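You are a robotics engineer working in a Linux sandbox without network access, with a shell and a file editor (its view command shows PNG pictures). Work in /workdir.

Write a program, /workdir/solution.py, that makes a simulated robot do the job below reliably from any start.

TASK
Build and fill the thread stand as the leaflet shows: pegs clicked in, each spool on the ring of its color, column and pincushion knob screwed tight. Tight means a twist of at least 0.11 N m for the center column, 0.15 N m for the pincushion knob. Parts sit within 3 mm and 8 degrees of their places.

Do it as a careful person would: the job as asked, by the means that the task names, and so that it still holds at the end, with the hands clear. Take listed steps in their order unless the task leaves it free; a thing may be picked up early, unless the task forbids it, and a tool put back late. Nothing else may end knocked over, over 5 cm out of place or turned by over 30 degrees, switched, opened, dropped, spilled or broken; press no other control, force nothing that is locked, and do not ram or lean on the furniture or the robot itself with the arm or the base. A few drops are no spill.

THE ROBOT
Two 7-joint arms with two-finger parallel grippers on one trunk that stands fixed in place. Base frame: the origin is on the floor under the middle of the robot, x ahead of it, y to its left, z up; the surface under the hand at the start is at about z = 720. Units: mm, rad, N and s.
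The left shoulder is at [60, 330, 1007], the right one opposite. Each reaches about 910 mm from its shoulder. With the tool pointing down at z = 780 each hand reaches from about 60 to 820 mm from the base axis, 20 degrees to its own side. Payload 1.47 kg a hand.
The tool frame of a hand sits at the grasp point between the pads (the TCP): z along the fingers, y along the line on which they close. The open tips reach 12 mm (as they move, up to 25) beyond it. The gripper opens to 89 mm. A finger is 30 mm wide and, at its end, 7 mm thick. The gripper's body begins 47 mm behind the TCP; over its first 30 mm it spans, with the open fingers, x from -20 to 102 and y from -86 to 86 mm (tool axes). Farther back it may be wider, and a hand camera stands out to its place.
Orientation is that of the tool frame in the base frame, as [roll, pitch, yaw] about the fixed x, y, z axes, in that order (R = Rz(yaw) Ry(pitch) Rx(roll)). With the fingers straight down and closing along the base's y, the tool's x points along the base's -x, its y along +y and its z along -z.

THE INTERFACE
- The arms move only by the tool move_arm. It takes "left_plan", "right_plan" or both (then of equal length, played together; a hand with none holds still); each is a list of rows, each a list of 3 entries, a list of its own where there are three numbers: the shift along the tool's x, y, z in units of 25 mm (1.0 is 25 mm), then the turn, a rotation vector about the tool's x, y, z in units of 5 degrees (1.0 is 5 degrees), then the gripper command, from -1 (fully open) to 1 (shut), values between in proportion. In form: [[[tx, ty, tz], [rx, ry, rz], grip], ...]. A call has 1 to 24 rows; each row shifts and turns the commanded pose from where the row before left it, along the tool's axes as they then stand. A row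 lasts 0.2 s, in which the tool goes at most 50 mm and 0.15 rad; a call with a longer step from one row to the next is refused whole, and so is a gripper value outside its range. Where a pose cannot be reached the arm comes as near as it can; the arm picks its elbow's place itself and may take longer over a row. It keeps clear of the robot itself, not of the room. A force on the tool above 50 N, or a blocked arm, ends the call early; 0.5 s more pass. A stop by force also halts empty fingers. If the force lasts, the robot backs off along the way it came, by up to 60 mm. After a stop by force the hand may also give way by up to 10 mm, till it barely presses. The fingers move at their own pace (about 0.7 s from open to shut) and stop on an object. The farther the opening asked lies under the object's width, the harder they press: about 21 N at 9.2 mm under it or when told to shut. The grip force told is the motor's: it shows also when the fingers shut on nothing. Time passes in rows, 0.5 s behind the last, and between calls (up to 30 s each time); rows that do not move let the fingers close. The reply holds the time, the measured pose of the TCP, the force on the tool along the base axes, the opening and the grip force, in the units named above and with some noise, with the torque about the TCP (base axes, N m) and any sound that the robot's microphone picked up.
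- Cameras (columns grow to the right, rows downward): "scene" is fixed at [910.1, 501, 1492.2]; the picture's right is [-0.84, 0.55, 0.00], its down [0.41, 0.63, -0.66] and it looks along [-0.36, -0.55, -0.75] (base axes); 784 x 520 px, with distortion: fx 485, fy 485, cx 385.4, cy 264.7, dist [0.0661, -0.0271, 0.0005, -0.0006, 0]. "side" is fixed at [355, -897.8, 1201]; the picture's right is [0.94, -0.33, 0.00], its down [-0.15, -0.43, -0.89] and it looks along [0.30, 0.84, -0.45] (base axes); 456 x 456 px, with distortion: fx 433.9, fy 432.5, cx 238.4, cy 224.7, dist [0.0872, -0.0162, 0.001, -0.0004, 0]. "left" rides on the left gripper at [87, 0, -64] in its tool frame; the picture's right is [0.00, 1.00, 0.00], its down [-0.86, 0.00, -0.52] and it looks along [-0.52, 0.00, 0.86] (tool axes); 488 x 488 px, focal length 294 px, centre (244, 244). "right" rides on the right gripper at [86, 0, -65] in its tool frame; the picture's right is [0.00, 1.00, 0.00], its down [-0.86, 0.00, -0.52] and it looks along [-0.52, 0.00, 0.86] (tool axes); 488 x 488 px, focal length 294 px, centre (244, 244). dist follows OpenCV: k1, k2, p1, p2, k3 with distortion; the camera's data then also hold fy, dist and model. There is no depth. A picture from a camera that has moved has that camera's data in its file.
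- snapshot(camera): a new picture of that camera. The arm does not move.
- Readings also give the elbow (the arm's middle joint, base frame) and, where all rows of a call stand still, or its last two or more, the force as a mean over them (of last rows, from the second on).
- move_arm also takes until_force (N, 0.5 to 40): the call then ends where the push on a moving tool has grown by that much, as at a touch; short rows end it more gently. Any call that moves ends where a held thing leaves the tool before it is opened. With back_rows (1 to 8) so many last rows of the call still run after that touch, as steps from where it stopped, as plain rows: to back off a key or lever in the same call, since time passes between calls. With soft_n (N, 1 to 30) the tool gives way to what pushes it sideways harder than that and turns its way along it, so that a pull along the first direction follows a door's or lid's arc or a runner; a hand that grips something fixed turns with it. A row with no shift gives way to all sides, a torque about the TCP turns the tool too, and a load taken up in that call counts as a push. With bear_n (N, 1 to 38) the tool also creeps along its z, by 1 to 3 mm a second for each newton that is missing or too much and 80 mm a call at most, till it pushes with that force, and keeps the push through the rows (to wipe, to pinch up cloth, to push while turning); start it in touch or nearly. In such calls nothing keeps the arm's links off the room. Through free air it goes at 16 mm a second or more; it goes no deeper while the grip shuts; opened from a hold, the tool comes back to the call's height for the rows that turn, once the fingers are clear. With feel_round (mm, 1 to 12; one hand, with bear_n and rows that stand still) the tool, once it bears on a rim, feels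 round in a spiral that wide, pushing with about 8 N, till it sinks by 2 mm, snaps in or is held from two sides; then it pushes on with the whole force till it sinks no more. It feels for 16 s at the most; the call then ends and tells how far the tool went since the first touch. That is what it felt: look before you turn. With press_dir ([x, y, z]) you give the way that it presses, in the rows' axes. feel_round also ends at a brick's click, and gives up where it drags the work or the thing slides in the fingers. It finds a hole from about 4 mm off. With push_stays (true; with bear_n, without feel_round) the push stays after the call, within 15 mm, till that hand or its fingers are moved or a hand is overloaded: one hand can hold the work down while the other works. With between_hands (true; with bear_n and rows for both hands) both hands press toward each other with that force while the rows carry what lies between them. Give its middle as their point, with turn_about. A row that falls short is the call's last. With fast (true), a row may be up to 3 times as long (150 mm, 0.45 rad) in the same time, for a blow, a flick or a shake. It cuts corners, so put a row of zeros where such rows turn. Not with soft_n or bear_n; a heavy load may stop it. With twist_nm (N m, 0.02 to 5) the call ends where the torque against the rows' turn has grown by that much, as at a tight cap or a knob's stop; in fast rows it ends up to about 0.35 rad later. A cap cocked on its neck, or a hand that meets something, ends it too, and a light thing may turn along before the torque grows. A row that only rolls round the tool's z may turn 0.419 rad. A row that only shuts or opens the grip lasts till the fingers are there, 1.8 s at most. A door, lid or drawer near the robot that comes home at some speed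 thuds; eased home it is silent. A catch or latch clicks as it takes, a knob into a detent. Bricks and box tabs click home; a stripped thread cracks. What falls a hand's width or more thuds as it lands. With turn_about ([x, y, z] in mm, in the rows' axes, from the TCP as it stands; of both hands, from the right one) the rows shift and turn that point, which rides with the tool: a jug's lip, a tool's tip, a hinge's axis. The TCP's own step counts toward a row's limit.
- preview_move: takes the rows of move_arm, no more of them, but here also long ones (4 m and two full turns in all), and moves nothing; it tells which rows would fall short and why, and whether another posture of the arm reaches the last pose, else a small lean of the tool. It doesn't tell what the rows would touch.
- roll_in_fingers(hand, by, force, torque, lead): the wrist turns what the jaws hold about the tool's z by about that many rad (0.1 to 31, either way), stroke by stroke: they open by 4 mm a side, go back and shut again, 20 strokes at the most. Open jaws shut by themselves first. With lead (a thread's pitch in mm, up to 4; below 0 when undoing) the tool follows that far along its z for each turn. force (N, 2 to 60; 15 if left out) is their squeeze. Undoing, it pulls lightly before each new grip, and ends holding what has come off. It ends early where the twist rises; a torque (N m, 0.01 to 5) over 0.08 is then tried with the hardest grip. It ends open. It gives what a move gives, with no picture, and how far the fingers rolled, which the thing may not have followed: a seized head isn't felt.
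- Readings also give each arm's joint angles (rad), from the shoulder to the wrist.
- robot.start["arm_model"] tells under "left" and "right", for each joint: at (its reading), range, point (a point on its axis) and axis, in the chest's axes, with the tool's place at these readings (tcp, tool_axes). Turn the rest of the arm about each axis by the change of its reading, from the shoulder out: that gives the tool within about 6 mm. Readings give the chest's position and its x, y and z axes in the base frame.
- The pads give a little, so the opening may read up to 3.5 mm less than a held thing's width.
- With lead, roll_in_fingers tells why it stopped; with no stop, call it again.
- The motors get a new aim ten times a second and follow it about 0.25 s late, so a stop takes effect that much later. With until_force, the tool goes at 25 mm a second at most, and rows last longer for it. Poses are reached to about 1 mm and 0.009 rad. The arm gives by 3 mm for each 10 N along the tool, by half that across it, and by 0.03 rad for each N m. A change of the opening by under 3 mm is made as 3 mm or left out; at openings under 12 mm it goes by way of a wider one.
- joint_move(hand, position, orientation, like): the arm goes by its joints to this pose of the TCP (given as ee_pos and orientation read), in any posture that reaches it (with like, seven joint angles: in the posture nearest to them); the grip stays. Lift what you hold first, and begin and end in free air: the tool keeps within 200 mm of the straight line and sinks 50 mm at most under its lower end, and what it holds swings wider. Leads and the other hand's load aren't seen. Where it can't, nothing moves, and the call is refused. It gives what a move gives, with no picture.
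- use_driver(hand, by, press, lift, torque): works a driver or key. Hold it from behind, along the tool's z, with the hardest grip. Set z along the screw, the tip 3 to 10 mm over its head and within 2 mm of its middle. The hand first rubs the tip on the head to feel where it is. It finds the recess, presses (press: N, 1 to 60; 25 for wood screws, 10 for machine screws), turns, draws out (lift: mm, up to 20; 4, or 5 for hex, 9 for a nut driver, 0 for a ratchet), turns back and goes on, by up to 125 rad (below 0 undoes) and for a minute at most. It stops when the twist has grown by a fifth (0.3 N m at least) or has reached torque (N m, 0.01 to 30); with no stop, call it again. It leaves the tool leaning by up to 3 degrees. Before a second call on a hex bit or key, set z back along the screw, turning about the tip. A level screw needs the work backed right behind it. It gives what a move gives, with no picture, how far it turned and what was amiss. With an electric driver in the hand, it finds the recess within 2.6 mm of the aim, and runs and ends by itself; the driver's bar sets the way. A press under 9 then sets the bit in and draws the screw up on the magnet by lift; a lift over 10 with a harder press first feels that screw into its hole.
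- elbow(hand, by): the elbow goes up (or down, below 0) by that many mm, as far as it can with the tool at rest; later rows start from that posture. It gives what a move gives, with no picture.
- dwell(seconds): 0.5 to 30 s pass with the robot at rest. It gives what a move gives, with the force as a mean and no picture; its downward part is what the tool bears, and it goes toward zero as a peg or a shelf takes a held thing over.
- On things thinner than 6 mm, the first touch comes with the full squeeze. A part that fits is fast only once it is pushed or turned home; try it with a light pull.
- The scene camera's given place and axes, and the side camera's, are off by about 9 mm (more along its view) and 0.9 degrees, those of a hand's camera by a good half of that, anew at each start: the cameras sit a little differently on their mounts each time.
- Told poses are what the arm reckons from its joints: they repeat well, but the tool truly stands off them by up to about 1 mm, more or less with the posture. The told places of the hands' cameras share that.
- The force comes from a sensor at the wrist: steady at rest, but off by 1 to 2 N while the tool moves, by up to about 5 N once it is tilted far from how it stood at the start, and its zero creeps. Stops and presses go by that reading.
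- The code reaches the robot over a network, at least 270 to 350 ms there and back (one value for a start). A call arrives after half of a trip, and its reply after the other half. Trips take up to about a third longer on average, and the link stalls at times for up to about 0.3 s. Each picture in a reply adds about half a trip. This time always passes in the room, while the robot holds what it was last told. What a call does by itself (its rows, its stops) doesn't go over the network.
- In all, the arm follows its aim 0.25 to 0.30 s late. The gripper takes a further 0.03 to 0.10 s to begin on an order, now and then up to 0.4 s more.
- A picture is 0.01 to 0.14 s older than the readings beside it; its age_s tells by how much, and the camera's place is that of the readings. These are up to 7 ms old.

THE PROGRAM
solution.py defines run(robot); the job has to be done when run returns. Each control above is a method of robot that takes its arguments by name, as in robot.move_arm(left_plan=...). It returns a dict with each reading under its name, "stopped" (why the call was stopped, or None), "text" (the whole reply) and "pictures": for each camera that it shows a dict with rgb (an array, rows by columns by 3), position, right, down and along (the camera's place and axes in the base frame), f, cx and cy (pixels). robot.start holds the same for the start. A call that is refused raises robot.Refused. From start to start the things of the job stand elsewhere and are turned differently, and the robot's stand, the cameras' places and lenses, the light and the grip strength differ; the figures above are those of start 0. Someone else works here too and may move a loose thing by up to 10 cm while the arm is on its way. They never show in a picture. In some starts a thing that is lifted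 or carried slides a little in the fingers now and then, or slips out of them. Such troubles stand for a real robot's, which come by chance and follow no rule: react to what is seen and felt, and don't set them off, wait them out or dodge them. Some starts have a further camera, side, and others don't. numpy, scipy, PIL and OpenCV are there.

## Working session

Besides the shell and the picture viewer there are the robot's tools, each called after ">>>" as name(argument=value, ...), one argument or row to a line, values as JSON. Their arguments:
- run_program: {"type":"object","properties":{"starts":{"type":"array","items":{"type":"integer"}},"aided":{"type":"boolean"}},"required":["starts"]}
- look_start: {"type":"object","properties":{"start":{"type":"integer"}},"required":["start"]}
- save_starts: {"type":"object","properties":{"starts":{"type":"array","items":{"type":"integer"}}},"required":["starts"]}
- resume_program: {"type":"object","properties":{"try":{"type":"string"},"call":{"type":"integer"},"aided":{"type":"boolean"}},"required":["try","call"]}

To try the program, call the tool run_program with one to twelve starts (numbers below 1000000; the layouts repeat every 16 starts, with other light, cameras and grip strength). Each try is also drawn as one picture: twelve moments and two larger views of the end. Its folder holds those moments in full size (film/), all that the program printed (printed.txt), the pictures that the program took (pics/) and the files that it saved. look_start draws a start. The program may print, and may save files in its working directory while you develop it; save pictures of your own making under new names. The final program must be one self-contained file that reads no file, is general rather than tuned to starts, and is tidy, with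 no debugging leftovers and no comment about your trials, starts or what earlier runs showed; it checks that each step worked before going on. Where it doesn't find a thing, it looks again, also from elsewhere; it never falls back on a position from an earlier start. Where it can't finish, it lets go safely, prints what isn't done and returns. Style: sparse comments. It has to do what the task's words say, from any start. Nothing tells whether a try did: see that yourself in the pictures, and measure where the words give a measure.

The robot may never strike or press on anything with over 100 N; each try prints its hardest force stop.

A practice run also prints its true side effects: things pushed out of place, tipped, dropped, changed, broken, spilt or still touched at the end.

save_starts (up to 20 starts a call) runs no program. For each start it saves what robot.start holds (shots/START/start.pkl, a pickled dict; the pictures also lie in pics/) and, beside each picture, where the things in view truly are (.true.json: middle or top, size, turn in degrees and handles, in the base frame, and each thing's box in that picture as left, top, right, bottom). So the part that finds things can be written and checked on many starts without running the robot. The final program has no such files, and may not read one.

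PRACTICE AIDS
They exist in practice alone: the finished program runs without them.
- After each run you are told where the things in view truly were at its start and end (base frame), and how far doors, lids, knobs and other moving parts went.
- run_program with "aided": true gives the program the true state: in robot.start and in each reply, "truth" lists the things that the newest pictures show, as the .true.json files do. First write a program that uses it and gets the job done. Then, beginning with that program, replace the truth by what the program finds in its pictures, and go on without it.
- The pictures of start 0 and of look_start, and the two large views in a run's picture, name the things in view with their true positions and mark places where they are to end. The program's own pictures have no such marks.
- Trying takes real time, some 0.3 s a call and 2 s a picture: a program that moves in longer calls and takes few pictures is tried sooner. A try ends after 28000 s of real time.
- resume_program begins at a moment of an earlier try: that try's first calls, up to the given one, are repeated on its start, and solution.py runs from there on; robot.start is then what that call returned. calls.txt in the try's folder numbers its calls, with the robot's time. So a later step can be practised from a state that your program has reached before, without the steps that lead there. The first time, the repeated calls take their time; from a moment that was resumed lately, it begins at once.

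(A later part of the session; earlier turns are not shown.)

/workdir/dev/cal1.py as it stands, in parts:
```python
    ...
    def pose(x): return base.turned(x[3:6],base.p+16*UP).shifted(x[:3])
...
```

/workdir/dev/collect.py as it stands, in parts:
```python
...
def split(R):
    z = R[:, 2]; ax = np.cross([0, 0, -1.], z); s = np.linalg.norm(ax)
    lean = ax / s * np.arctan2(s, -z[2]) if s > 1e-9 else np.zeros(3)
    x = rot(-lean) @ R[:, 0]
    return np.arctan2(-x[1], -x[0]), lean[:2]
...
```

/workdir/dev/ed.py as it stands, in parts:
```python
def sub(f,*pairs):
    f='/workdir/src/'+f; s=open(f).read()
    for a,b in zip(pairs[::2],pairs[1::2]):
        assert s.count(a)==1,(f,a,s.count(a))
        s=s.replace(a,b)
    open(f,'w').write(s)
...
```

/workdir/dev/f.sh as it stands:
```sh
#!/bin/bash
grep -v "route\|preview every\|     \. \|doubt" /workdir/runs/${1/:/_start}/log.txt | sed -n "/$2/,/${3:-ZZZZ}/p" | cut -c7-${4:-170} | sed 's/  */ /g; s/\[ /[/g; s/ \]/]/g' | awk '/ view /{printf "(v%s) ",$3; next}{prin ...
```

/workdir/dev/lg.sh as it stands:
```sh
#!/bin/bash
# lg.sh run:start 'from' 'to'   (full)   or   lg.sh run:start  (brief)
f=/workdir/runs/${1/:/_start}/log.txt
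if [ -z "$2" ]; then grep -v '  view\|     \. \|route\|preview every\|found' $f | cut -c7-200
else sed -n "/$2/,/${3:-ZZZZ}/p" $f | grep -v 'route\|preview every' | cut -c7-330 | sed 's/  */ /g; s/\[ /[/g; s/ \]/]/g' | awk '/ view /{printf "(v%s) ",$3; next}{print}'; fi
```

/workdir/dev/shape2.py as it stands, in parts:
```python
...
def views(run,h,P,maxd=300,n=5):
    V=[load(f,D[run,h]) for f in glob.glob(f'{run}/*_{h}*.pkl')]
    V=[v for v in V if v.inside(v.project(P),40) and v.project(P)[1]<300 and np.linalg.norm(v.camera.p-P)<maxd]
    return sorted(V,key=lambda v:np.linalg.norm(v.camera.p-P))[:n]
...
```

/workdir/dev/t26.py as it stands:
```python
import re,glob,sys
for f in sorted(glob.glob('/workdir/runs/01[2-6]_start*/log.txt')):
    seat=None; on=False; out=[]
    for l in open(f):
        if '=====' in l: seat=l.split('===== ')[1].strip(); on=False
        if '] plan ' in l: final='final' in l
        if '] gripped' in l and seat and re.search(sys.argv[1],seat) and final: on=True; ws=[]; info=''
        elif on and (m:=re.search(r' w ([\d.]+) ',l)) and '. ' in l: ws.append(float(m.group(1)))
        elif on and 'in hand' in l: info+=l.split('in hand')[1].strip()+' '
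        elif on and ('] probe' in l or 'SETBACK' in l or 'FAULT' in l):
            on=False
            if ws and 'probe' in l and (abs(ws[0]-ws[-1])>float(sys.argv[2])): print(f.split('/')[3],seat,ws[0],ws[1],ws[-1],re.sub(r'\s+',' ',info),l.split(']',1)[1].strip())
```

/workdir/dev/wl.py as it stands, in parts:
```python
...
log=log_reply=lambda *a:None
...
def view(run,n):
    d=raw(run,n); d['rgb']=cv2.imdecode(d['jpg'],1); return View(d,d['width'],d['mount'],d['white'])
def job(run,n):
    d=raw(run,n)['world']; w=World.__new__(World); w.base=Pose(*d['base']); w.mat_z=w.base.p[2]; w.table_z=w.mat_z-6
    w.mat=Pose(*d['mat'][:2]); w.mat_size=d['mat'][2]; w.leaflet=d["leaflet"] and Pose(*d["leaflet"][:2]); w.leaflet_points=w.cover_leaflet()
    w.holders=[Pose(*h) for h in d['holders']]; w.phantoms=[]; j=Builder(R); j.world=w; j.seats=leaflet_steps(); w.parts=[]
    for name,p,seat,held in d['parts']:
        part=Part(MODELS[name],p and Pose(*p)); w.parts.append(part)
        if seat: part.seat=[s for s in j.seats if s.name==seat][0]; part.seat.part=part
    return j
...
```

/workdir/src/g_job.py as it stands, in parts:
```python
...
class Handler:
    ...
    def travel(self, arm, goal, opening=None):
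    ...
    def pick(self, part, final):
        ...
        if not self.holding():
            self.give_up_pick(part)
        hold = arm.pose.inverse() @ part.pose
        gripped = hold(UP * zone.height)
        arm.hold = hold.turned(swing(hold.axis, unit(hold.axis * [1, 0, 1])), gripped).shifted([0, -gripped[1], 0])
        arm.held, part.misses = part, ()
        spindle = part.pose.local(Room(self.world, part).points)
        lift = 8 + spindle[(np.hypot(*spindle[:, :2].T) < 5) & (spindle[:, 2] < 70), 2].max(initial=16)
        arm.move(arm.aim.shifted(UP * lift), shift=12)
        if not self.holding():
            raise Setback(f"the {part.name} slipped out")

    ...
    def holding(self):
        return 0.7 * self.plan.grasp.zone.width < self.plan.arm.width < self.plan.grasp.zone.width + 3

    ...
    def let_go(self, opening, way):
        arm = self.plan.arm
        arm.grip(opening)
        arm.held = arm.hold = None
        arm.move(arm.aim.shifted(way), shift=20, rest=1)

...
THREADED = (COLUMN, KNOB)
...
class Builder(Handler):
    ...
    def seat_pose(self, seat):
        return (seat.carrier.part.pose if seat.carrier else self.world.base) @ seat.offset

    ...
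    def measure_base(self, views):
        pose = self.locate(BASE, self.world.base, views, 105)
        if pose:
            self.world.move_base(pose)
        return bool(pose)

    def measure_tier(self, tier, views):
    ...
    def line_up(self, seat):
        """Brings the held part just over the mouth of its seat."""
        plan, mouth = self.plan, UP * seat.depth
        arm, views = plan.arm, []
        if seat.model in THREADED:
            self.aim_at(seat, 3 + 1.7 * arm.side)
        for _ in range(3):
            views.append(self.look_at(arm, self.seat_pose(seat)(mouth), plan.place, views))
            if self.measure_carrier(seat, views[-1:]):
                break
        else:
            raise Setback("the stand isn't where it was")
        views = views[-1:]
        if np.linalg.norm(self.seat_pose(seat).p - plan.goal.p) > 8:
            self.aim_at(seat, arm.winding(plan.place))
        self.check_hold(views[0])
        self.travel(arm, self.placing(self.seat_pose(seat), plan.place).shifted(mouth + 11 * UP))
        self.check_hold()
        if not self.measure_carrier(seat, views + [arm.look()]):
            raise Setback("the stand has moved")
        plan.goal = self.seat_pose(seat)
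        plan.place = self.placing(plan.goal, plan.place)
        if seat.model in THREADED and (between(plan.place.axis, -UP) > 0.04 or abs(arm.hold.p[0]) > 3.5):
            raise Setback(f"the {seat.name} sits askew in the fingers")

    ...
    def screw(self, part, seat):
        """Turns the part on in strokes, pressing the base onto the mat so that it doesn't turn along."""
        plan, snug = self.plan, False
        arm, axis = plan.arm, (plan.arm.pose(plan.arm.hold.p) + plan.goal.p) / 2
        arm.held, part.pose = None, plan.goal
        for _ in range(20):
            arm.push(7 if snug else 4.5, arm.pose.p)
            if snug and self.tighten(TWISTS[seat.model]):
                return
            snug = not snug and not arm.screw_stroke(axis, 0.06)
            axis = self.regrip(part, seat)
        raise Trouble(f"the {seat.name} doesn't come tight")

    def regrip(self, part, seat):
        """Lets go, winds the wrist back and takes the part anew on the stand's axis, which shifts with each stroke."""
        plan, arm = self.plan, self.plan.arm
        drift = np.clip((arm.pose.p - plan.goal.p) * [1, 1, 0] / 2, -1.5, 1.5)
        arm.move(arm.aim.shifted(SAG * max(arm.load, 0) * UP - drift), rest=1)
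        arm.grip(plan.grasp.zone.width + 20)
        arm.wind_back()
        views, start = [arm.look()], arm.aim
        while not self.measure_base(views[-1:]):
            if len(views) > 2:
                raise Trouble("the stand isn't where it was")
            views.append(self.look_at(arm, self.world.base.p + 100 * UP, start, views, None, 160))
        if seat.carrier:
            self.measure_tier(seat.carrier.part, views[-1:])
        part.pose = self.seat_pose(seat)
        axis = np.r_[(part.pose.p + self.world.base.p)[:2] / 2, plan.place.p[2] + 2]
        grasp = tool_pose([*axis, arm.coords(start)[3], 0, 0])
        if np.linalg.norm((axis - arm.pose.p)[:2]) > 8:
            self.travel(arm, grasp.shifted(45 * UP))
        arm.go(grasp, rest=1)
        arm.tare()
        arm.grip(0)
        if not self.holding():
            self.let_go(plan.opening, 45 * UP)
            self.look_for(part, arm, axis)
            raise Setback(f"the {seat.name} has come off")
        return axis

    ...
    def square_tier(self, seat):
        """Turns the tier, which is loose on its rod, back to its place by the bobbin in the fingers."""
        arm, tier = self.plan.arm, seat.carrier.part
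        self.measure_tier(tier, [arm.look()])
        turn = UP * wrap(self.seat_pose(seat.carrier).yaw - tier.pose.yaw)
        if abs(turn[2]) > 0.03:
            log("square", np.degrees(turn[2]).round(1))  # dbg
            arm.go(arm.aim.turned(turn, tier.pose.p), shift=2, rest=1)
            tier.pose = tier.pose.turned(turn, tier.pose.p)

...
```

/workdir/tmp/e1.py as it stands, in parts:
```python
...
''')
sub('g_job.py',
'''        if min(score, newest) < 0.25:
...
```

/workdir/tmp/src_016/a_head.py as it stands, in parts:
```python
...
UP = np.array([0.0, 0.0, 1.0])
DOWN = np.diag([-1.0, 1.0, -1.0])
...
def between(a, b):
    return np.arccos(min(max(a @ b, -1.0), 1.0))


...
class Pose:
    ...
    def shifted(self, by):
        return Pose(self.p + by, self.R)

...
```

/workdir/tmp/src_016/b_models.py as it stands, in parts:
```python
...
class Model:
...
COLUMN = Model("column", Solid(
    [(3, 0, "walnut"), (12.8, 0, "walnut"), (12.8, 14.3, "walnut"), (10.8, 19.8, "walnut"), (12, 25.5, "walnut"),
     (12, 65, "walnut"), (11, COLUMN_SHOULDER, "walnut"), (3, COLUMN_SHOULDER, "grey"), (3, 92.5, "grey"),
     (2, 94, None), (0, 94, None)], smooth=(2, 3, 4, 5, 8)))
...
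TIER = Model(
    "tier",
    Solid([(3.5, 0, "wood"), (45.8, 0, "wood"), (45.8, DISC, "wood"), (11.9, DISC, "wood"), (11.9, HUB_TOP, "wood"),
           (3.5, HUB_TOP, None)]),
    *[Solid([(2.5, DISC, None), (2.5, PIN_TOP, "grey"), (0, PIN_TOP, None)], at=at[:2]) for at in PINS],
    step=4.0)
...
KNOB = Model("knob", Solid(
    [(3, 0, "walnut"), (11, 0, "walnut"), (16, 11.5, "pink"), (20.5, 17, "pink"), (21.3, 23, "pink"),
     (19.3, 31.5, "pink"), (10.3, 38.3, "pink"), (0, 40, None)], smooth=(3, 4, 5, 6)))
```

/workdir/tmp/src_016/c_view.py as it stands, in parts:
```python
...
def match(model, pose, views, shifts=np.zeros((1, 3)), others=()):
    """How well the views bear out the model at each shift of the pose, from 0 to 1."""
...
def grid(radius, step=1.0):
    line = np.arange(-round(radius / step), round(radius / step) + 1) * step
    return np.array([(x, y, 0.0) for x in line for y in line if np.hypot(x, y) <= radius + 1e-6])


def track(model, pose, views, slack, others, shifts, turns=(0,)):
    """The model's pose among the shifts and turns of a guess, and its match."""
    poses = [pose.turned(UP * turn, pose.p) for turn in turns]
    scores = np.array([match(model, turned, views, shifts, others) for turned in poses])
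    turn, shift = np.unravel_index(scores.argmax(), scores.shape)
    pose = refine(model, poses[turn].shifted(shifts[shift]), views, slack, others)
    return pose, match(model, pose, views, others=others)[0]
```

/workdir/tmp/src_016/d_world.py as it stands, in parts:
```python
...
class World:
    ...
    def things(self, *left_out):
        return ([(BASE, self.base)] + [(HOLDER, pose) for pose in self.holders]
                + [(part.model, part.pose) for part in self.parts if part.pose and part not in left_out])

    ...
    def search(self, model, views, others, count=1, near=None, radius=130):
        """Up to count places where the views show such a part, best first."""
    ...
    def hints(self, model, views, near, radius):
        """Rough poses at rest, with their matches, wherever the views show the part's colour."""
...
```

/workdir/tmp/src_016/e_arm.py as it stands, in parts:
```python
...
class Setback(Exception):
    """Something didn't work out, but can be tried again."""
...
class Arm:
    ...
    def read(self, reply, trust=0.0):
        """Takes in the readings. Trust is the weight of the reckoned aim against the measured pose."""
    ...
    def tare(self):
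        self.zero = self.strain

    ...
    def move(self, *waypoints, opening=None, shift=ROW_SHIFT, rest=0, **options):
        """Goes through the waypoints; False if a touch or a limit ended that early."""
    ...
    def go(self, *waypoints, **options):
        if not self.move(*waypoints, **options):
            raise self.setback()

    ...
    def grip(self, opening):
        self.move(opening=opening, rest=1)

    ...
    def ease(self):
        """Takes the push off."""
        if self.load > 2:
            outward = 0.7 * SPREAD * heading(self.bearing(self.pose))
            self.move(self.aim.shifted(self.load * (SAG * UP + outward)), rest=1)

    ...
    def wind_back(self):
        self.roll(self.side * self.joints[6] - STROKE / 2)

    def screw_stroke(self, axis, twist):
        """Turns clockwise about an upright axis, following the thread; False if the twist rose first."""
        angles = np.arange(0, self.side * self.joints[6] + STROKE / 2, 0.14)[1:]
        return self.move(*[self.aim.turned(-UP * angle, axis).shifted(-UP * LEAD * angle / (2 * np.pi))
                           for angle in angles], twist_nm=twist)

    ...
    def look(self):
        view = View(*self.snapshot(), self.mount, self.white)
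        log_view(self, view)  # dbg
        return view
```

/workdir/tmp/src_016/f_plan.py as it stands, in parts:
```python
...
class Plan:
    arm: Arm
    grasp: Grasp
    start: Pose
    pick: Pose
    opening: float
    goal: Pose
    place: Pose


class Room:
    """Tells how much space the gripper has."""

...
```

```bash
cd /workdir; python3 dev/t26.py 'column|spool|tier|bobbin|peg' 0.15 | cut -c1-220; echo; python3 dev/t26.py 'column|spool|tier|bobbin|peg' -1 | wc -l; dev/lg.sh 013:56 'pincushion knob' | grep -B12 -A3 -m1 'in hand.*-3.7' | cut -c1-170
```

```text
012_start45 bobbin 4 20.9 20.9 20.4 [-0.3 0. -0.1] [-0. -0. 0.] [0.41] slid [-1.7 0.1 1.2] [0.05 0. 0. ] 0.4  probe [0.5 0.2] -15.8 0.5
012_start47 bobbin 2 20.6 20.6 20.3 [-0.6 -0.1 -0.6] [ 0.003 -0. -0. ] [0.66] slid [-1.6 -0.1 0.1] [ 0.03 -0. 0. ] 0.67  probe [ 0.1 -0. ] -15.1 0.0
012_start47 bobbin 4 19.9 19.9 19.2 [-0.1 -0. -0.2] [0.004 0. 0. ] [0.68] slid [-1.2 -0.1 0.4] [ 0.04 -0. 0. ] 0.69  probe [-0.2 -0.3] -15.8 0.9
012_start48 bobbin 4 20.0 20.0 19.2 [-0.4 0. -0.5] [ 0.003 -0. 0. ] [0.56] slid [-0.8 0.1 12. ] [-0.06 0. 0. ] 0.16  probe [0.7 0.2] -16.2 0.6
012_start50 green spool 30.0 30.0 29.6 [-0.4 0.2 -0.1] [ 0.003 0. -0. ] [0.75] slid [-1. 0.3 0.3] [ 0.01 0. -0. ] 0.79  probe [ 0.4 -0.1] -54.6 0.8
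012_start50 bobbin 1 20.4 20.4 19.9 [-0.2 0. -0.4] [-0. -0. -0.] [0.69] slid [-0.5 0.2 -0.3] [0.06 0. 0.01] 0.71  probe [0.2 0.4] -14.9 0.5
013_start49 bobbin 4 20.1 20.1 19.2 [0.1 0. 0.3] [-0. 0. 0.] [0.57] slid [-1.3 0.1 1.5] [0.01 0. 0. ] 0.64  probe [ 0.  -0.6] -16.1 0.3
013_start54 bobbin 2 20.7 20.7 20.4 [-0.5 0. -0.5] [ 0.001 -0. -0. ] [0.66] slid [-1.3 -0. 0.2] [ 0.01 -0. 0. ] 0.65  probe [-0.1 -0.5] -15.4 0.2
013_start55 center column 23.6 23.2 23.2 [0.3 0.1 0.7] [ 0.001 -0.005 0. ] [0.55] slid [-0.5 0.1 2. ] [-0.01 -0. 0. ] 0.5  probe [-0.8  0.9] -8.0 4.1
013_start57 bobbin 3 20.0 20.0 19.2 [-0.1 0.1 -0.3] [-0. 0. -0.] [0.73] slid [-0.3 0.1 -0.1] [0. 0. 0.] 0.73  probe [ 0.9 -0.2] -16.4 1.1
013_start66 bobbin 2 20.7 20.7 20.4 [-0.1 -0. -0.3] [ 0.002 -0. 0. ] [0.65] slid [-0.9 -0.1 0.2] [ 0.03 -0. 0. ] 0.62  probe [ 0.2 -0. ] -15.8 0.6
013_start66 bobbin 3 20.7 20.7 20.4 [-0.3 0.1 -0.5] [-0.001 0. -0. ] [0.7] slid [-2.4 -0.1 1.1] [ 0.07 -0. 0. ] 0.71  probe [0.1 0.4] 0.1 0.6
013_start66 bobbin 4 20.4 20.4 20.1 [-0.6 -0. -0.5] [0.001 0. 0. ] [0.44] slid [-1.9 -0. 0.6] [ 0.06 -0. 0. ] 0.55  probe [0.5 0.2] -16.1 0.9
015_start113 bobbin 2 19.5 19.5 19.2 [-0.3 -0. -0.4] [ 0.002 -0. -0. ] [0.63] slid [-1.3 -0. 0.3] [ 0.03 -0. 0. ] 0.72  probe [ 0.9 -0.2] -15.8 0.4
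015_start114 green spool 30.0 29.6 29.6 [-0.4 -0.1 0.1] [0.004 0. 0. ] [0.8] slid [-0.9 -0.1 0.5] [ 0.01 -0. 0. ] 0.8  probe [ 0.4 -0.2] -54.5 0.6
015_start114 bobbin 3 20.4 20.4 19.9 [ 0.2 -0.1 0.1] [-0. -0. 0.] [0.73] slid [-0.5 -0.1 0.7] [ 0. -0. 0.] 0.73  probe [ 0.5 -0.1] -2.2 -0.4
015_start116 bobbin 2 20.4 20.4 20.0 [-0.2 -0. -0.2] [ 0.004 -0. 0. ] [0.62] slid [-1.5 -0. 0.7] [ 0.03 -0. 0. ] 0.64  probe [-0.4  0.4] -1.4 -0.2
015_start118 bobbin 3 20.8 20.8 20.4 [-0.2 0.2 -0.5] [ 0.001 0. -0. ] [0.72] slid [-0.5 0.2 -0.3] [0.01 0. 0. ] 0.73  probe [ 1.1 -0.2] -1.4 0.9
015_start119 bobbin 1 19.9 19.9 19.1 [-0.2 0. -0.3] [ 0.002 0. -0. ] [0.64] slid [-1.6 0.1 0.6] [ 0.05 0. -0. ] 0.6  probe [ 1.1 -0.7] -16.0 0.3
016_start128 red spool 29.6 29.3 29.3 [-0.6 0. 0.1] [ 0.005 -0.001 0. ] [0.74] slid [-1. -0. 3.6] [-0. -0. -0.] 0.49  probe [-0.2  1.3] -53.9 0.4
016_start128 bobbin 2 19.8 19.8 19.4 [ 0.1 -0. -0. ] [ 0.001 -0. -0. ] [0.62] slid [-0.7 -0. 0.5] [ 0.03 -0. 0. ] 0.6  probe [0.1 0.6] -16.4 0.5
016_start128 bobbin 4 19.4 18.6 18.6 [-0.1 -0. 0. ] [-0. 0. -0.] [0.61] slid [-0.9 -0. 0.8] [0.01 0. 0. ] 0.61  probe [-0.4  0.1] -15.3 0.7
016_start129 bobbin 2 20.0 20.0 19.2 [0.1 0. 0. ] [0.001 0. 0. ] [0.63] slid [-0.8 0. 0.8] [0.02 0. 0. ] 0.62  probe [ 1.  -0.1] -16.6 0.3
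016_start133 bobbin 3 20.0 20.0 19.6 [ 0. -0. -0.] [ 0.001 -0. -0. ] [0.61] slid [-1. -0. 0.8] [0.02 0. 0. ] 0.62  probe [0.3 0. ] -15.6 0.3
016_start137 orange spool 29.2 29.2 29.6 [-0.5 0.1 0.2] [ 0.002 -0. -0. ] [0.65] slid [0.6 0. 0.1] [-0.02 0. 0. ] 0.62  probe [ 0.4 -0. ] -51.6 0.3
016_start137 blue spool 30.0 29.2 29.2 [-0.5 0.1 0. ] [ 0.006 -0.001 0. ] [0.76] slid [-1.1 0.1 0.5] [ 0.01 -0. 0. ] 0.75  probe [0.3 0.3] -54.5 0.6
016_start137 bobbin 2 19.6 19.6 19.2 [ 0.1 0. -0. ] [0. 0. 0.] [0.69] slid [-0.3 0.1 0.4] [ 0. -0. 0.] 0.68  probe [0.5 0.4] -16.5 0.6
016_start139 orange spool 29.9 29.9 29.5 [ 0. -0.1 0.4] [0.004 0. 0. ] [0.81] slid [-0.3 -0.1 0.6] [0.01 0. 0. ] 0.82  probe [ 0.4 -0.3] -54.7 0.4

784
 1915] plan knob left final pitch 0 w 42.6 depth 10.0 open 56.6 [665.3 262.9 760.9 3. 0. -0.] [645.1 82.5 860.9 3.1 0. -0.]
 1918] . l [591.3 272.9 806.9] [3. 0. 0.01] F [0. -0.3 0.] T 0.02 w 60.4 0.1 q [-0.4 -0.2]
(v221)  1918] measure knob [663.9 263.8 745.9] moved [-1.4 0.9 0.9] tilt 0.0 0.86 0.86
 1920] . l [663.7 263.1 801.5] [3. 0. 0.] F [-0.1 -0.4 0.1] T 0.01 w 60.4 0.0 q [-0.3 -0.2]
(v222)  1920] measure knob [664. 263.7 745.4] moved [0. -0.1 -0.4] tilt 0.0 0.9 0.84
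 1924] . l [663.5 263.4 795.3] [3. 0. -0.] F [-0.1 -0.4 0.3] T 0.02 w 56.4 0.1 q [-0.3 -0.2]
 1926] . l [663.3 263.6 761.4] [3. 0. -0.] F [0. -0.3 0.1] T 0.0 w 56.4 0.0 q [-0.3 -0.2]
 1928] . l [663.1 263.7 761.3] [3. 0. -0.] F [0. -0.2 0.] T 0.01 w 41.6 26.7 q [-0.3 -0.2]
 1928] gripped 41.6 [0.8 -0.1 13.8]
 1929] . l [663.5 263.9 785.] [3. 0. -0.] F [-0.1 -0.5 -0.2] T 0.01 w 41.6 26.6 q [-0.3 -0.2]
 1934] . l [641.6 8.3 896.4] [4.67 -0. -0.] F [-0.3 -0.2 0.2] T 0.01 w 41.2 25.6 q [-0.5 1.8]
(v223)  1934] carrier tier [644.7 81.3 807.] 47.7 0.67
 1934] in hand [-0.3 -0.1 -0.8] [0.001 -0. -0.] [0.71] slid [-3.7 -0.3 2.7] [0.02 -0. 0.] 0.58
 1936] . l [644.9 81.4 881.2] [4.67 -0. -0.] F [-0.3 -0.4 -0.2] T 0.02 w 41.2 26.3 q [-0.6 1.7]
(v224)  1936] carrier tier [644.7 81.4 807.] 48.1 0.67
 1938] . l [650.4 80.7 877.8] [4.67 -0. -0.] F [-0.2 -0.4 -0.2] T 0.01 w 41.2 26.4 q [-0.5 1.7]
```

```bash
cd /workdir; cat > dev/t27.py <<'E'
import re,glob,sys
# z after the first stroke relative to the entry
for kind in ('knob','column'):
  out=[]
  for f in sorted(glob.glob('/workdir/runs/01[2-6]_start*/log.txt')):
    L=open(f).read().split('\n'); seat=None
    for i,l in enumerate(L):
        if '=====' in l: seat=l
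        if '] at ' in l and kind in seat:
            R=[]
            for m in L[i+1:i+14]:
                g=re.search(r'\. [lr] \[([^]]*)\] \[([^]]*)\] F \[([^]]*)\].* w ([\d.]+)',m)
                if not g: break
                R.append([[float(x) for x in g.group(k).split()] for k in (1,2,3)]+[float(g.group(4))])
                if R[-1][3]>R[0][3]+5: break
            else: continue
            if len(R)<3 or R[-1][3]<R[0][3]+5: continue
            a=[r for r in R if abs(r[1][0]-R[0][1][0])<0.03][-1] if abs(R[-3][1][0]-R[0][1][0])>0.1 else R[0]; b=R[-3]
            out.append('%s:%.1f/%.1f/%.0f'%(f.split('start')[1].split('/')[0],b[0][2]-a[0][2],abs(b[1][0]-a[1][0]),((b[0][0]-a[0][0])**2+(b[0][1]-a[0][1])**2)**.5))
  print(kind,' '.join(out))
E
python3 dev/t27.py; cat > dev/t28.py <<'E'
from wl import *
import re
for run in ['016:135','016:128','016:129','016:130','016:131','016:133','016:137','015:113','015:116','015:121','015:124','015:125']:
    L=os.popen("/workdir/dev/f.sh %s 'pincushion knob'"%run).read()
    L=L[L.rfind('] at '):]; out=[]
    for n in re.findall(r'\(v(\d+)\)\s+\d+\] (?:carrier base|wider)',L)[:4]:
        j=job(run,n); w=j.world; v=view(run,n); seat=j.seats[-1]; part=[p for p in w.parts if p.model is KNOB][0]
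        j.plan=Plan(j.arms[0],*[None]*6); j.measure_base([v]); j.measure_tier(seat.carrier.part,[v])
        s=match(KNOB,j.seat_pose(seat),[v],np.arange(-1,seat.depth+3)[:,None]*UP,w.things(part))
        s2=match(KNOB,j.seat_pose(seat),[v],(np.arange(-1,seat.depth+3)[:,None,None]*UP+grid(2)).reshape(-1,3),w.things(part))
        out.append('%.2f@%d/%.2f'%(s.max(),s.argmax()-1,s2.max()))
    print(run,*out)
E
cd dev; python3 t28.py
```

```text
knob 35:-0.9/4.0/1 36:-1.0/4.1/1 43:-0.4/3.9/1 45:-0.7/4.3/1 47:-0.6/3.9/0 48:-0.4/3.9/0 50:-3.7/4.1/3 49:-0.4/4.2/1 53:-0.6/4.0/2 54:-0.5/3.9/0 56:-0.7/4.1/1 57:-0.6/4.0/2 58:-0.5/3.9/0 60:-1.1/4.1/2 62:-0.7/3.9/1 66:-0.9/4.2/0 113:-0.8/4.0/3 115:-0.6/4.2/1 116:-0.6/4.1/1 117:-0.9/4.1/1 118:-0.8/3.9/1 119:-0.7/4.1/1 121:-0.4/4.1/1 122:-1.1/4.0/1 124:-0.9/4.1/0 125:-0.6/4.0/1 126:-0.9/4.1/1 128:-1.1/4.2/0 129:-0.1/3.9/1 130:-0.7/4.2/0 131:-3.1/4.3/2 133:-0.6/4.1/1 135:0.9/3.9/4 136:-0.5/3.8/1 137:-0.4/3.9/1 139:-0.7/4.3/1 142:-0.4/4.1/0 143:-0.5/3.9/2
column 35:-0.8/4.2/1 36:-1.4/4.2/1 40:-0.6/3.6/1 43:-0.7/4.3/1 45:-0.6/4.2/1 47:-0.6/3.5/0 48:-0.9/4.2/2 50:-1.1/4.2/1 49:-0.5/4.2/1 53:-0.9/4.5/2 54:-0.7/4.5/1 55:-0.4/3.5/1 56:-0.8/3.6/1 57:-0.5/4.2/0 58:-0.7/4.5/1 60:-0.4/3.6/1 62:-0.6/3.8/1 66:-0.8/4.2/1 100:-0.3/4.2/1 102:-1.1/4.2/1 103:-0.6/3.5/0 104:-0.5/3.6/0 105:-0.7/4.1/1 107:-0.5/4.2/1 108:-0.8/4.0/0 111:-0.5/3.4/3 96:-0.7/4.2/0 99:-0.3/4.5/2 113:-0.7/4.2/2 114:-0.6/4.2/1 115:-0.8/3.6/1 116:-0.4/4.2/1 117:-1.0/4.3/0 118:-0.9/4.5/1 119:-0.5/3.5/2 121:-0.2/4.1/2 122:-1.4/4.5/2 124:-0.8/4.2/0 125:-0.6/4.2/1 126:-0.6/3.8/1 128:-1.2/4.2/1 129:-0.2/4.2/1 130:-0.9/4.5/0 131:-0.8/4.5/1 133:-0.6/4.3/0 135:-0.6/3.5/1 136:-0.2/3.6/0 137:-0.5/4.1/1 139:-0.7/4.2/0 140:-0.8/4.2/1 142:-0.6/3.8/1 143:-0.5/3.3/1
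016:135 0.03@5/0.05
016:128 0.66@6/0.66 0.66@5/0.66 0.66@5/0.66 0.66@4/0.66
016:129 0.58@5/0.60 0.61@4/0.63 0.59@3/0.60 0.63@3/0.64
016:130 0.61@7/0.63 0.58@5/0.65 0.59@5/0.65 0.61@4/0.65
016:131 0.58@7/0.63 0.55@6/0.64 0.52@6/0.61 0.58@5/0.64
016:133 0.64@6/0.64 0.68@5/0.68 0.68@4/0.68 0.64@3/0.64
016:137 0.48@7/0.60 0.50@6/0.56 0.50@5/0.60 0.52@5/0.60
015:113 0.62@6/0.62 0.65@5/0.65 0.60@4/0.60 0.56@4/0.58
015:116 0.52@7/0.64 0.57@6/0.66 0.54@5/0.62 0.53@4/0.65
015:121 0.55@6/0.62 0.58@6/0.65 0.59@5/0.65 0.61@4/0.66
015:124 0.58@6/0.64 0.57@6/0.64 0.54@5/0.62 0.49@4/0.60
015:125 0.67@6/0.67 0.71@5/0.71 0.69@4/0.69 0.72@4/0.72
```

```bash
cd /workdir; cat > tmp/e.py <<'E'
import sys; sys.path.insert(0,'/workdir/dev')
from ed import *
sub('g_job.py','''        self.measure_tier(tier, [arm.look()])
        turn = UP''','''        turn = UP''',
'''        arm.held, part.pose = None, plan.goal
        for _ in range(20):
''','''        for _ in range(20):
''','''            snug = not snug and not arm.screw_stroke(axis, 0.06)
''','''            height = arm.pose.p[2]
            snug = not snug and not arm.screw_stroke(axis, 0.06)
            if arm.held and arm.pose.p[2] > height + 0.45:
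                arm.ease()
                arm.wind_back()
                arm.go(arm.aim.shifted(UP * (seat.depth + 12)), shift=6)
                raise Setback(f"the {seat.name} rides up instead of taking the thread")
            arm.held, part.pose = None, plan.goal
''','''        if np.linalg.norm((axis - arm.pose.p)[:2]) > 8:
            self.travel(arm, grasp.shifted(45 * UP))
        arm.go(grasp, rest=1)
        arm.tare()
        arm.grip(0)
        if not self.holding():
''','''        lifts = (np.arange(-1, seat.depth + 3)[:, None, None] * UP + grid(2)).reshape(-1, 3)
        if seat.model is COLUMN or match(KNOB, part.pose, views[-1:], lifts).max() > 0.2:
            if np.linalg.norm((axis - arm.pose.p)[:2]) > 8:
                self.travel(arm, grasp.shifted(45 * UP))
            arm.go(grasp, rest=1)
            arm.tare()
            arm.grip(0)
        if not self.holding():
''','''            self.let_go(plan.opening, 45 * UP)
''','''            self.let_go(max(arm.width, plan.opening), 45 * UP)
''','''        if seat.model in THREADED and (between(plan.place.axis, -UP) > 0.04 or abs(arm.hold.p[0]) > 3.5):
''','''        shifted = abs(arm.hold.p[0]) > 3.5 or abs(arm.width - plan.grip_width) > 0.25
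        if seat.model in THREADED and (shifted or between(plan.place.axis, -UP) > 0.04):
''','''        arm.move(arm.aim.shifted(UP * lift), shift=12)
''','''        arm.move(arm.aim.shifted(UP * lift), shift=12)
        plan.grip_width = arm.width
''')
sub('f_plan.py','''    place: Pose


class Room''','''    place: Pose
    grip_width: float = 0.0


class Room''')
E
python3 tmp/e.py; dev/f.sh 016:140 'bobbin tier' | head -30 | cut -c1-200; dev/lg.sh 016:140 'bobbin tier' | grep -A8 FAULT | cut -c1-160
```

```text
 996] ===== bobbin tier
 996] rss 222 fault at 222
 1000] plan tier left final pitch 0 w 23.8 depth 4.2 open 37.8 [681.3 148.5 759.1 4. 0. -0.] [644.8 -18.5 840.7 3.2 0. -0.]
(v100)  1003] measure tier [681.2 148.7 737.] moved [-0.1 0.3 0.1] tilt 0.0 0.83 0.83
(v101)  1006] measure tier [681.3 148.6 737.2] moved [0.1 -0.1 0.2] tilt 0.1 0.84 0.83
 1012] gripped 24.1 [0.3 -0. 21.]
 1013] FAULT drop tier [583.5, 2.4, 912.4]
 1017] SETBACK the left arm didn't get there: injected
(v102) (v103) (v104) (v105) (v106) (v107) (v108) (v109) (v110) (v111) (v112) (v113) (v114) (v115) (v116) (v117) (v118) (v119) (v120) (v121) (v122) (v123) (v124) (v125) (v126) (v127) (v128) (v129)  115
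 1155] ===== bobbin 1
 1155] rss 222 fault at None
 1155] ===== bobbin 2
 1155] rss 222 fault at None
 1155] ===== bobbin 3
 1155] rss 222 fault at 155
 1155] ===== bobbin 4
 1155] rss 222 fault at 140
 1155] ===== pincushion knob
 1155] rss 222 fault at None
 1013] FAULT drop tier [583.5, 2.4, 912.4]
 1017] . l [583.3 2.1 912.7] [3.26 -0. 0.] F [0. -0.9 -0.1] T 0.0 w 0.0 22.6 q [-1. 0.3]
 1017] SETBACK the left arm didn't get there: injected
 1019] . l [583.3 2.1 912.7] [3.26 -0. 0.] F [0.1 -0.9 -0.1] T 0.01 w 0.0 22.9 q [-1. 0.3]
 1020] . l [583.3 2.1 912.7] [3.26 -0. 0.] F [0.2 -0.8 -0.2] T 0.01 w 38.0 0.1 q [-1. 0.3]
 1021] . l [583.7 1.7 932.4] [3.26 -0. 0.] F [0.2 -0.6 -0.2] T -0.01 w 38.0 0.0 q [-1. 0.3]
 1023] . l [540.4 32.2 886.7] [3.35 0. 0.] F [-0.1 -0.4 -0.1] T 0.0 w 88.8 0.0 q [-1.1 0.3]
(v102)  1026] . l [627.3 61.4 886.3] [3.95 -0.18 0.17] F [-0.4 -1.1 0.1] T -0.02 w 88.8 0.1 q [-1. 0.8]
(v103)  1033] . l [495.2 -50.8 879.] [3.83 0.32 -0.39] F [0.8 0.1 -1.1] T 0.02 w 88.8 0.1 q [-1.3 1.1]
```

```bash
cd /workdir/dev; python3 vlib.py 016:140 102:0:plain 103:0:plain 104:0:plain 105:0:plain 112:0:plain 113:0:plain && echo ok; cat > t29.py <<'E'
from wl import *
run='016:140'; j=job(run,103); w=j.world
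V=[view(run,n) for n in (102,103)]
others=w.things()
plain = Model("tier", TIER.solids[0], step=TIER.step)
near=np.array([590,30,730.])
H=sorted(w.hints(plain,V,near,130),key=lambda h:-h[0])
for s,p in H[:5]: print(round(s,2),p.p.round())
for R in (np.eye(3),DOWN):
  for z in range(722,756,4):
    p,s=track(plain,Pose(np.array([565,114,z]),R),V,[8,8,1,.2,.2,.3],others,grid(5)); print(z,p.p.round(1),np.degrees(p.tilt).round(),round(s,2))
E
python3 t29.py
```

```text
ok
0.39 [558. 113. 726.]
0.39 [558. 113. 726.]
0.33 [435. -60. 720.]
0.31 [435. -22. 720.]
0.26 [433.  65. 720.]
722 [560.7 114.9 724. ] 6.0 0.38
726 [560.9 114.9 727. ] 4.0 0.4
730 [560.2 115.  731.5] 8.0 0.53
734 [564.5 113.6 741.8] 0.0 0.72
738 [564.6 113.6 742. ] 0.0 0.72
742 [564.7 113.5 742.3] 0.0 0.72
746 [564.8 113.5 742.5] 0.0 0.72
750 [564.9 113.5 742.8] 0.0 0.72
754 [568.9 112.8 752.2] 2.0 0.41
722 [559.3 115.4 722.1] 177.0 0.37
726 [559.1 114.3 727.3] 175.0 0.45
730 [560.3 114.5 732.1] 176.0 0.47
734 [560.5 114.4 736.8] 172.0 0.65
738 [563.9 113.8 744. ] 175.0 0.8
742 [564.6 113.5 747.8] 180.0 0.95
746 [564.7 113.5 748. ] 180.0 0.95
750 [564.7 113.5 748.2] 180.0 0.95
754 [564.8 113.5 748.3] 180.0 0.95
```

View /workdir/tmp/v.png

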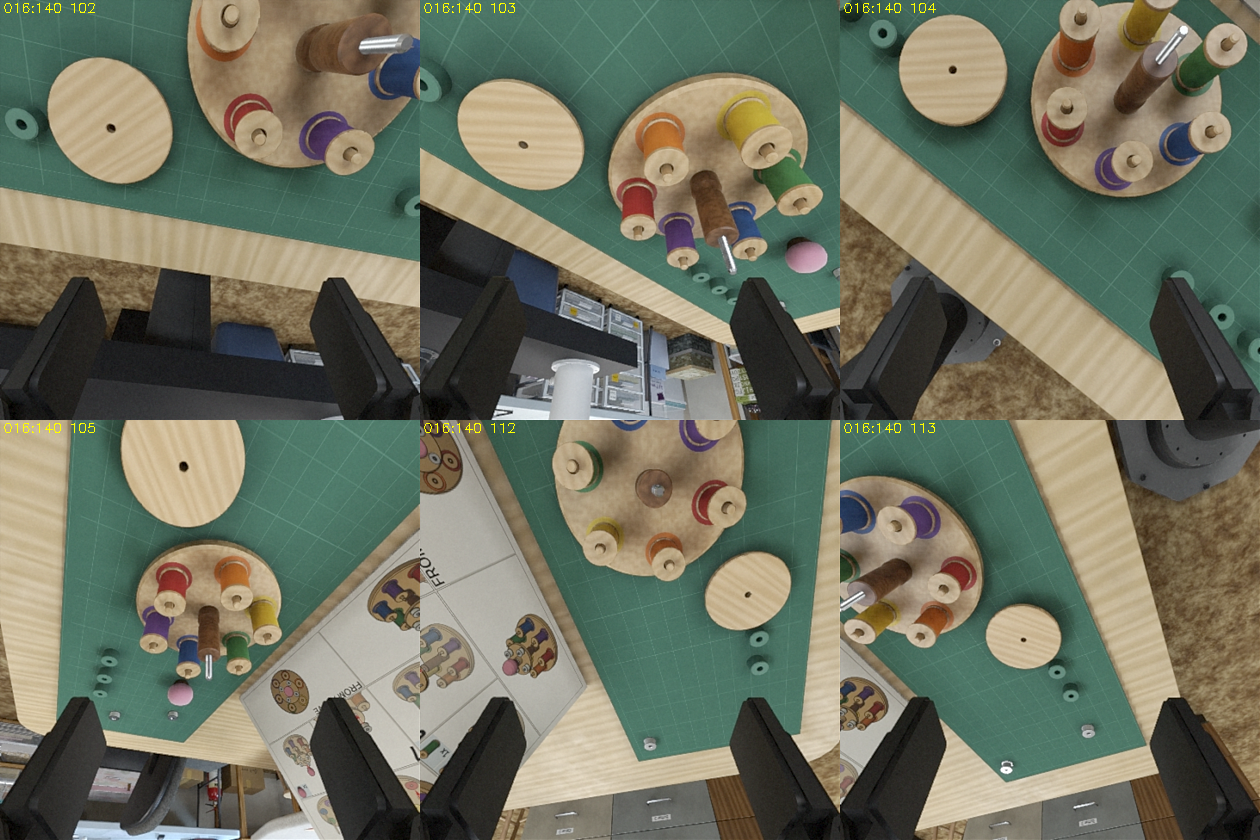

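```bash
cd /workdir; cat > dev/t30.py <<'E'
import re,glob,sys
for f in sorted(glob.glob('/workdir/runs/01[1-9]_start*/log.txt')):
    L=open(f).read().split('\n')
    for i,l in enumerate(L):
        if '=====' in l: seat=l.split('===== ')[1]
        if 'FAULT drop' in l or 'held thing left' in l and '. ' in l and 'SETBACK' not in l:
            if not re.search(sys.argv[1],seat): continue
            p=re.findall(r'\[([-\d., ]+)\]',l)[1]
            res='LOST'
            for m in L[i+1:]:
                if '=====' in m: break
                if '] found' in m: res=re.sub(r'\s+',' ',m.split('] found')[1]); break
            print(f.split('/')[3][:3]+':'+f.split('start')[1].split('/')[0],seat,'inj' if 'FAULT' in l else 'REAL',re.sub(r'[\s,]+',' ',p),'->',res)
E
python3 dev/t30.py 'spool'; python3 dev/t30.py 'knob|tier|column';  python3 dev/t30.py 'peg|bobbin \d' | grep -E 'REAL|LOST'
```

```text
013:53 red spool inj 589.0 -262.8 812.1 ->  red spool [ 563.2 -342.5 747.1] 0 0.83
013:53 green spool inj 555.0 61.9 872.7 ->  green spool [553.1 65.1 746.8] 0 0.84
013:54 red spool inj 609.7 -243.7 920.3 ->  red spool [ 591.8 -316.7 746.9] 0 0.83
013:55 red spool inj 593.3 -120.2 825.0 ->  red spool [ 497.9 -170. 733.9] 90 0.67
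013:56 yellow spool inj 554.5 449.6 855.3 ->  yellow spool [527.5 423.9 740.3] 90 0.78
013:56 purple spool inj 525.4 154.9 854.6 ->  purple spool [507.3 162.4 747. ] 0 0.8
013:56 blue spool inj 600.7 -51.5 856.1 ->  peg [441.8 -98.9 722.5] 90 0.53
013:58 orange spool inj 659.8 3.3 890.9 ->  orange spool [656.1 16.6 763.5] 0 0.72
013:58 blue spool inj 650.5 -194.4 856.5 ->  blue spool [ 672.2 -240.7 747.2] 0 0.84
013:58 green spool inj 673.4 -445.6 816.0 ->  green spool [ 676.1 -427.8 740.7] 90 0.74
013:60 yellow spool inj 638.7 146.7 831.3 ->  peg [776.3 246.8 722.5] 90 0.53
013:60 orange spool inj 577.1 12.9 855.5 ->  orange spool [577.7 -63.4 762.4] 0 0.79
013:60 red spool inj 586.4 -60.6 855.5 ->  red spool [570.4 -91.1 746.8] 0 0.81
013:60 purple spool inj 461.4 68.2 799.5 -> LOST
013:62 yellow spool inj 519.4 278.9 872.8 ->  yellow spool [533. 278.6 746.8] 0 0.9
013:66 orange spool inj 654.4 -110.4 891.0 ->  orange spool [ 634.2 -146.5 762.9] 0 0.84
013:66 red spool inj 548.9 -233.6 824.7 ->  red spool [ 533.7 -286.1 747.1] 0 0.85
013:66 purple spool inj 532.3 -95.9 855.6 ->  purple spool [503.9 -82.7 747.1] 0 0.82
016:128 blue spool inj 591.4 -351.3 808.6 ->  blue spool [ 619.5 -357.4 739.3] 90 0.7
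016:129 red spool inj 555.9 -145.0 834.1 ->  red spool [ 515. -172.1 739.4] 90 0.76
016:129 purple spool inj 584.9 25.9 856.4 -> LOST
016:130 green spool inj 620.1 -195.0 842.8 ->  green spool [ 608. -242.6 747.1] 0 0.85
016:131 orange spool inj 563.4 -67.1 854.9 ->  orange spool [524.4 -65.8 747. ] 0 0.88
016:135 orange spool inj 630.3 66.0 856.6 -> LOST
016:136 yellow spool inj 625.4 187.2 850.7 ->  yellow spool [611.3 236.5 747.2] 0 0.87
016:136 red spool inj 624.2 -288.5 827.6 ->  red spool [ 628.2 -323.3 747.2] 0 0.86
016:137 blue spool inj 590.1 -211.6 835.8 ->  blue spool [ 594.4 -260.8 746.5] 0 0.83
016:139 red spool REAL 500.7 56.2 826.6 -> LOST
016:140 yellow spool inj 636.7 116.3 836.8 ->  yellow spool [611.2 193.5 740.8] 90 0.83
016:142 yellow spool inj 562.9 193.2 818.3 ->  yellow spool [568.7 238.6 739.9] 90 0.81
016:142 blue spool inj 627.7 -303.0 821.6 ->  blue spool [ 640.5 -364.4 746.7] 0 0.82
016:142 green spool inj 557.3 -5.2 856.2 ->  green spool [528.1 44.7 746.9] 0 0.84
016:143 blue spool inj 606.6 -113.0 840.3 ->  blue spool [ 617.2 -167.1 747. ] 0 0.84
013:49 center column inj 747.5 -215.6 836.9 ->  column [ 789.7 -246.7 730.7] 91 0.58
013:49 bobbin tier inj 702.4 340.5 767.3 -> LOST
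013:53 bobbin tier inj 738.2 143.0 889.0 ->  tier [759.3 176.2 736.3] 0 0.86
013:54 pincushion knob inj 646.7 -68.5 881.6 ->  knob [789.6 -54.5 736. ] 66 0.77
013:55 center column inj 554.4 -35.4 819.0 ->  column [569. -48.1 772.2] 0 0.38
013:55 pincushion knob inj 848.5 -261.0 890.7 ->  knob [ 965.8 -273.4 739.1] 64 0.62
013:56 center column REAL 534.6 50.7 823.2 ->  column [532.3 55.2 772.1] 0 0.65
013:56 bobbin tier inj 679.8 216.6 839.0 ->  tier [710.8 269.9 736.1] 0 0.82
013:56 pincushion knob inj 642.9 -79.5 793.3 ->  knob [ 680.4 -120.6 744.7] 64 0.46
013:57 center column inj 705.3 -196.1 807.4 ->  column [742.7 -24.6 729.9] 98 0.57
013:57 center column REAL  724.6 -175.7 807.2 ->  column [742.7 -24.6 729.9] 98 0.57
013:57 pincushion knob inj 701.1 -334.9 784.8 ->  knob [ 732.1 -338.8 744.6] 0 0.82
013:58 bobbin tier inj 645.2 58.6 895.1 ->  tier [648.1 109.3 745.3] 11 0.83
013:60 center column inj 687.7 -221.2 842.6 ->  column [ 799.1 -248.7 731.4] 95 0.58
013:60 pincushion knob inj 700.3 -68.2 896.3 ->  knob [ 714.8 -144.9 745. ] 64 0.5
013:62 bobbin tier inj 648.0 11.9 896.2 ->  tier [677.9 66.1 736.7] 0 0.83
013:66 center column inj 692.4 -398.2 841.7 ->  column [ 752.4 -475.2 737.8] 91 0.63
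014:100 center column inj 660.1 14.6 813.1 ->  column [711.2 35.8 737.7] 91 0.73
014:102 center column inj 621.7 -260.1 845.6 ->  column [ 724.8 -272.1 737.8] 91 0.56
014:107 center column inj 699.1 -202.7 809.6 ->  column [ 789.4 -157.2 731.3] 91 0.57
014:108 center column inj 615.2 -171.1 827.6 ->  column [ 622.4 -308.6 736.6] 91 0.6
014:109 center column inj 572.7 -141.8 803.6 -> LOST
014:96 center column inj 704.6 -275.8 818.8 ->  column [ 705.2 -276.9 772.4] 0 0.65
014:99 center column inj 708.9 -274.6 814.5 ->  column [ 751.3 -287.6 737.8] 91 0.73
015:119 center column REAL  654.7 -102.9 812.5 ->  column [ 705.8 -148.7 737.8] 91 0.66
016:129 bobbin tier inj 703.1 340.7 767.2 ->  tier [746.4 325.1 735.6] 0 0.84
016:129 bobbin tier REAL 718.1 334.9 783.6 ->  tier [746.4 325.1 735.6] 0 0.84
016:129 pincushion knob inj 662.0 -37.3 886.0 ->  knob [ 583.4 -169. 744.1] 64 0.8
016:136 pincushion knob inj 655.8 -86.3 792.2 ->  knob [ 698. -113.6 745.4] 0 0.87
016:137 bobbin tier inj 704.5 138.4 821.8 ->  tier [731.8 177.5 735.7] 0 0.83
016:139 bobbin tier inj 726.5 61.7 878.9 ->  tier [737.5 108.3 736.2] 0 0.83
016:139 pincushion knob inj 661.8 -191.7 790.4 ->  knob [ 686.5 -191.8 744.8] 64 0.45
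016:140 bobbin tier inj 583.5 2.4 912.4 -> LOST
012:40 bobbin 2 REAL 611.4 213.8 875.  ->  bobbin [699.6 135.2 752. ] 90 0.54
012:47 peg at red REAL 592.1 114.3 821.9 ->  peg [587.4 98.9 744.1] 90 0.62
012:47 bobbin 4 REAL 590.2 -39.5 841.1 ->  bobbin [ 588.2 -119.9 730.3] 0 0.87
012:47 bobbin 4 REAL 603.4 -44.3 888.5 ->  bobbin [600.8 -70.4 730.4] 0 0.92
013:54 bobbin 2 REAL 541.4 117.9 832.8 ->  bobbin [481. 148. 730.2] 7 0.77
013:56 peg at green REAL 620.1 49.2 946.1 ->  peg [589.3 14.7 740.1] 78 0.61
013:60 peg at red inj 592.5 14.7 823.1 -> LOST
014:100 peg at purple inj 630.1 -148.1 852.5 -> LOST
014:107 peg at red inj 579.6 179.3 839.5 -> LOST
014:108 peg at orange inj 568.4 125.9 836.9 -> LOST
014:109 peg at red inj 625.3 49.3 880.3 -> LOST
014:96 peg at purple inj 561.0 -239.4 831.5 -> LOST
015:114 bobbin 4 REAL  691.6 -232. 858.4 ->  bobbin [ 693.7 -321.3 735.7] 90 0.73
016:128 peg at red REAL 628.9 -57.6 836.4 ->  peg [605. -17. 737.9] 108 0.8
016:128 bobbin 4 REAL  632.6 -218.8 839.8 ->  bobbin [ 646.6 -271. 729.9] 0 0.8
016:129 peg at purple REAL  614.4 -105. 835.6 ->  peg [ 619.9 -195. 728.7] 90 0.87
```

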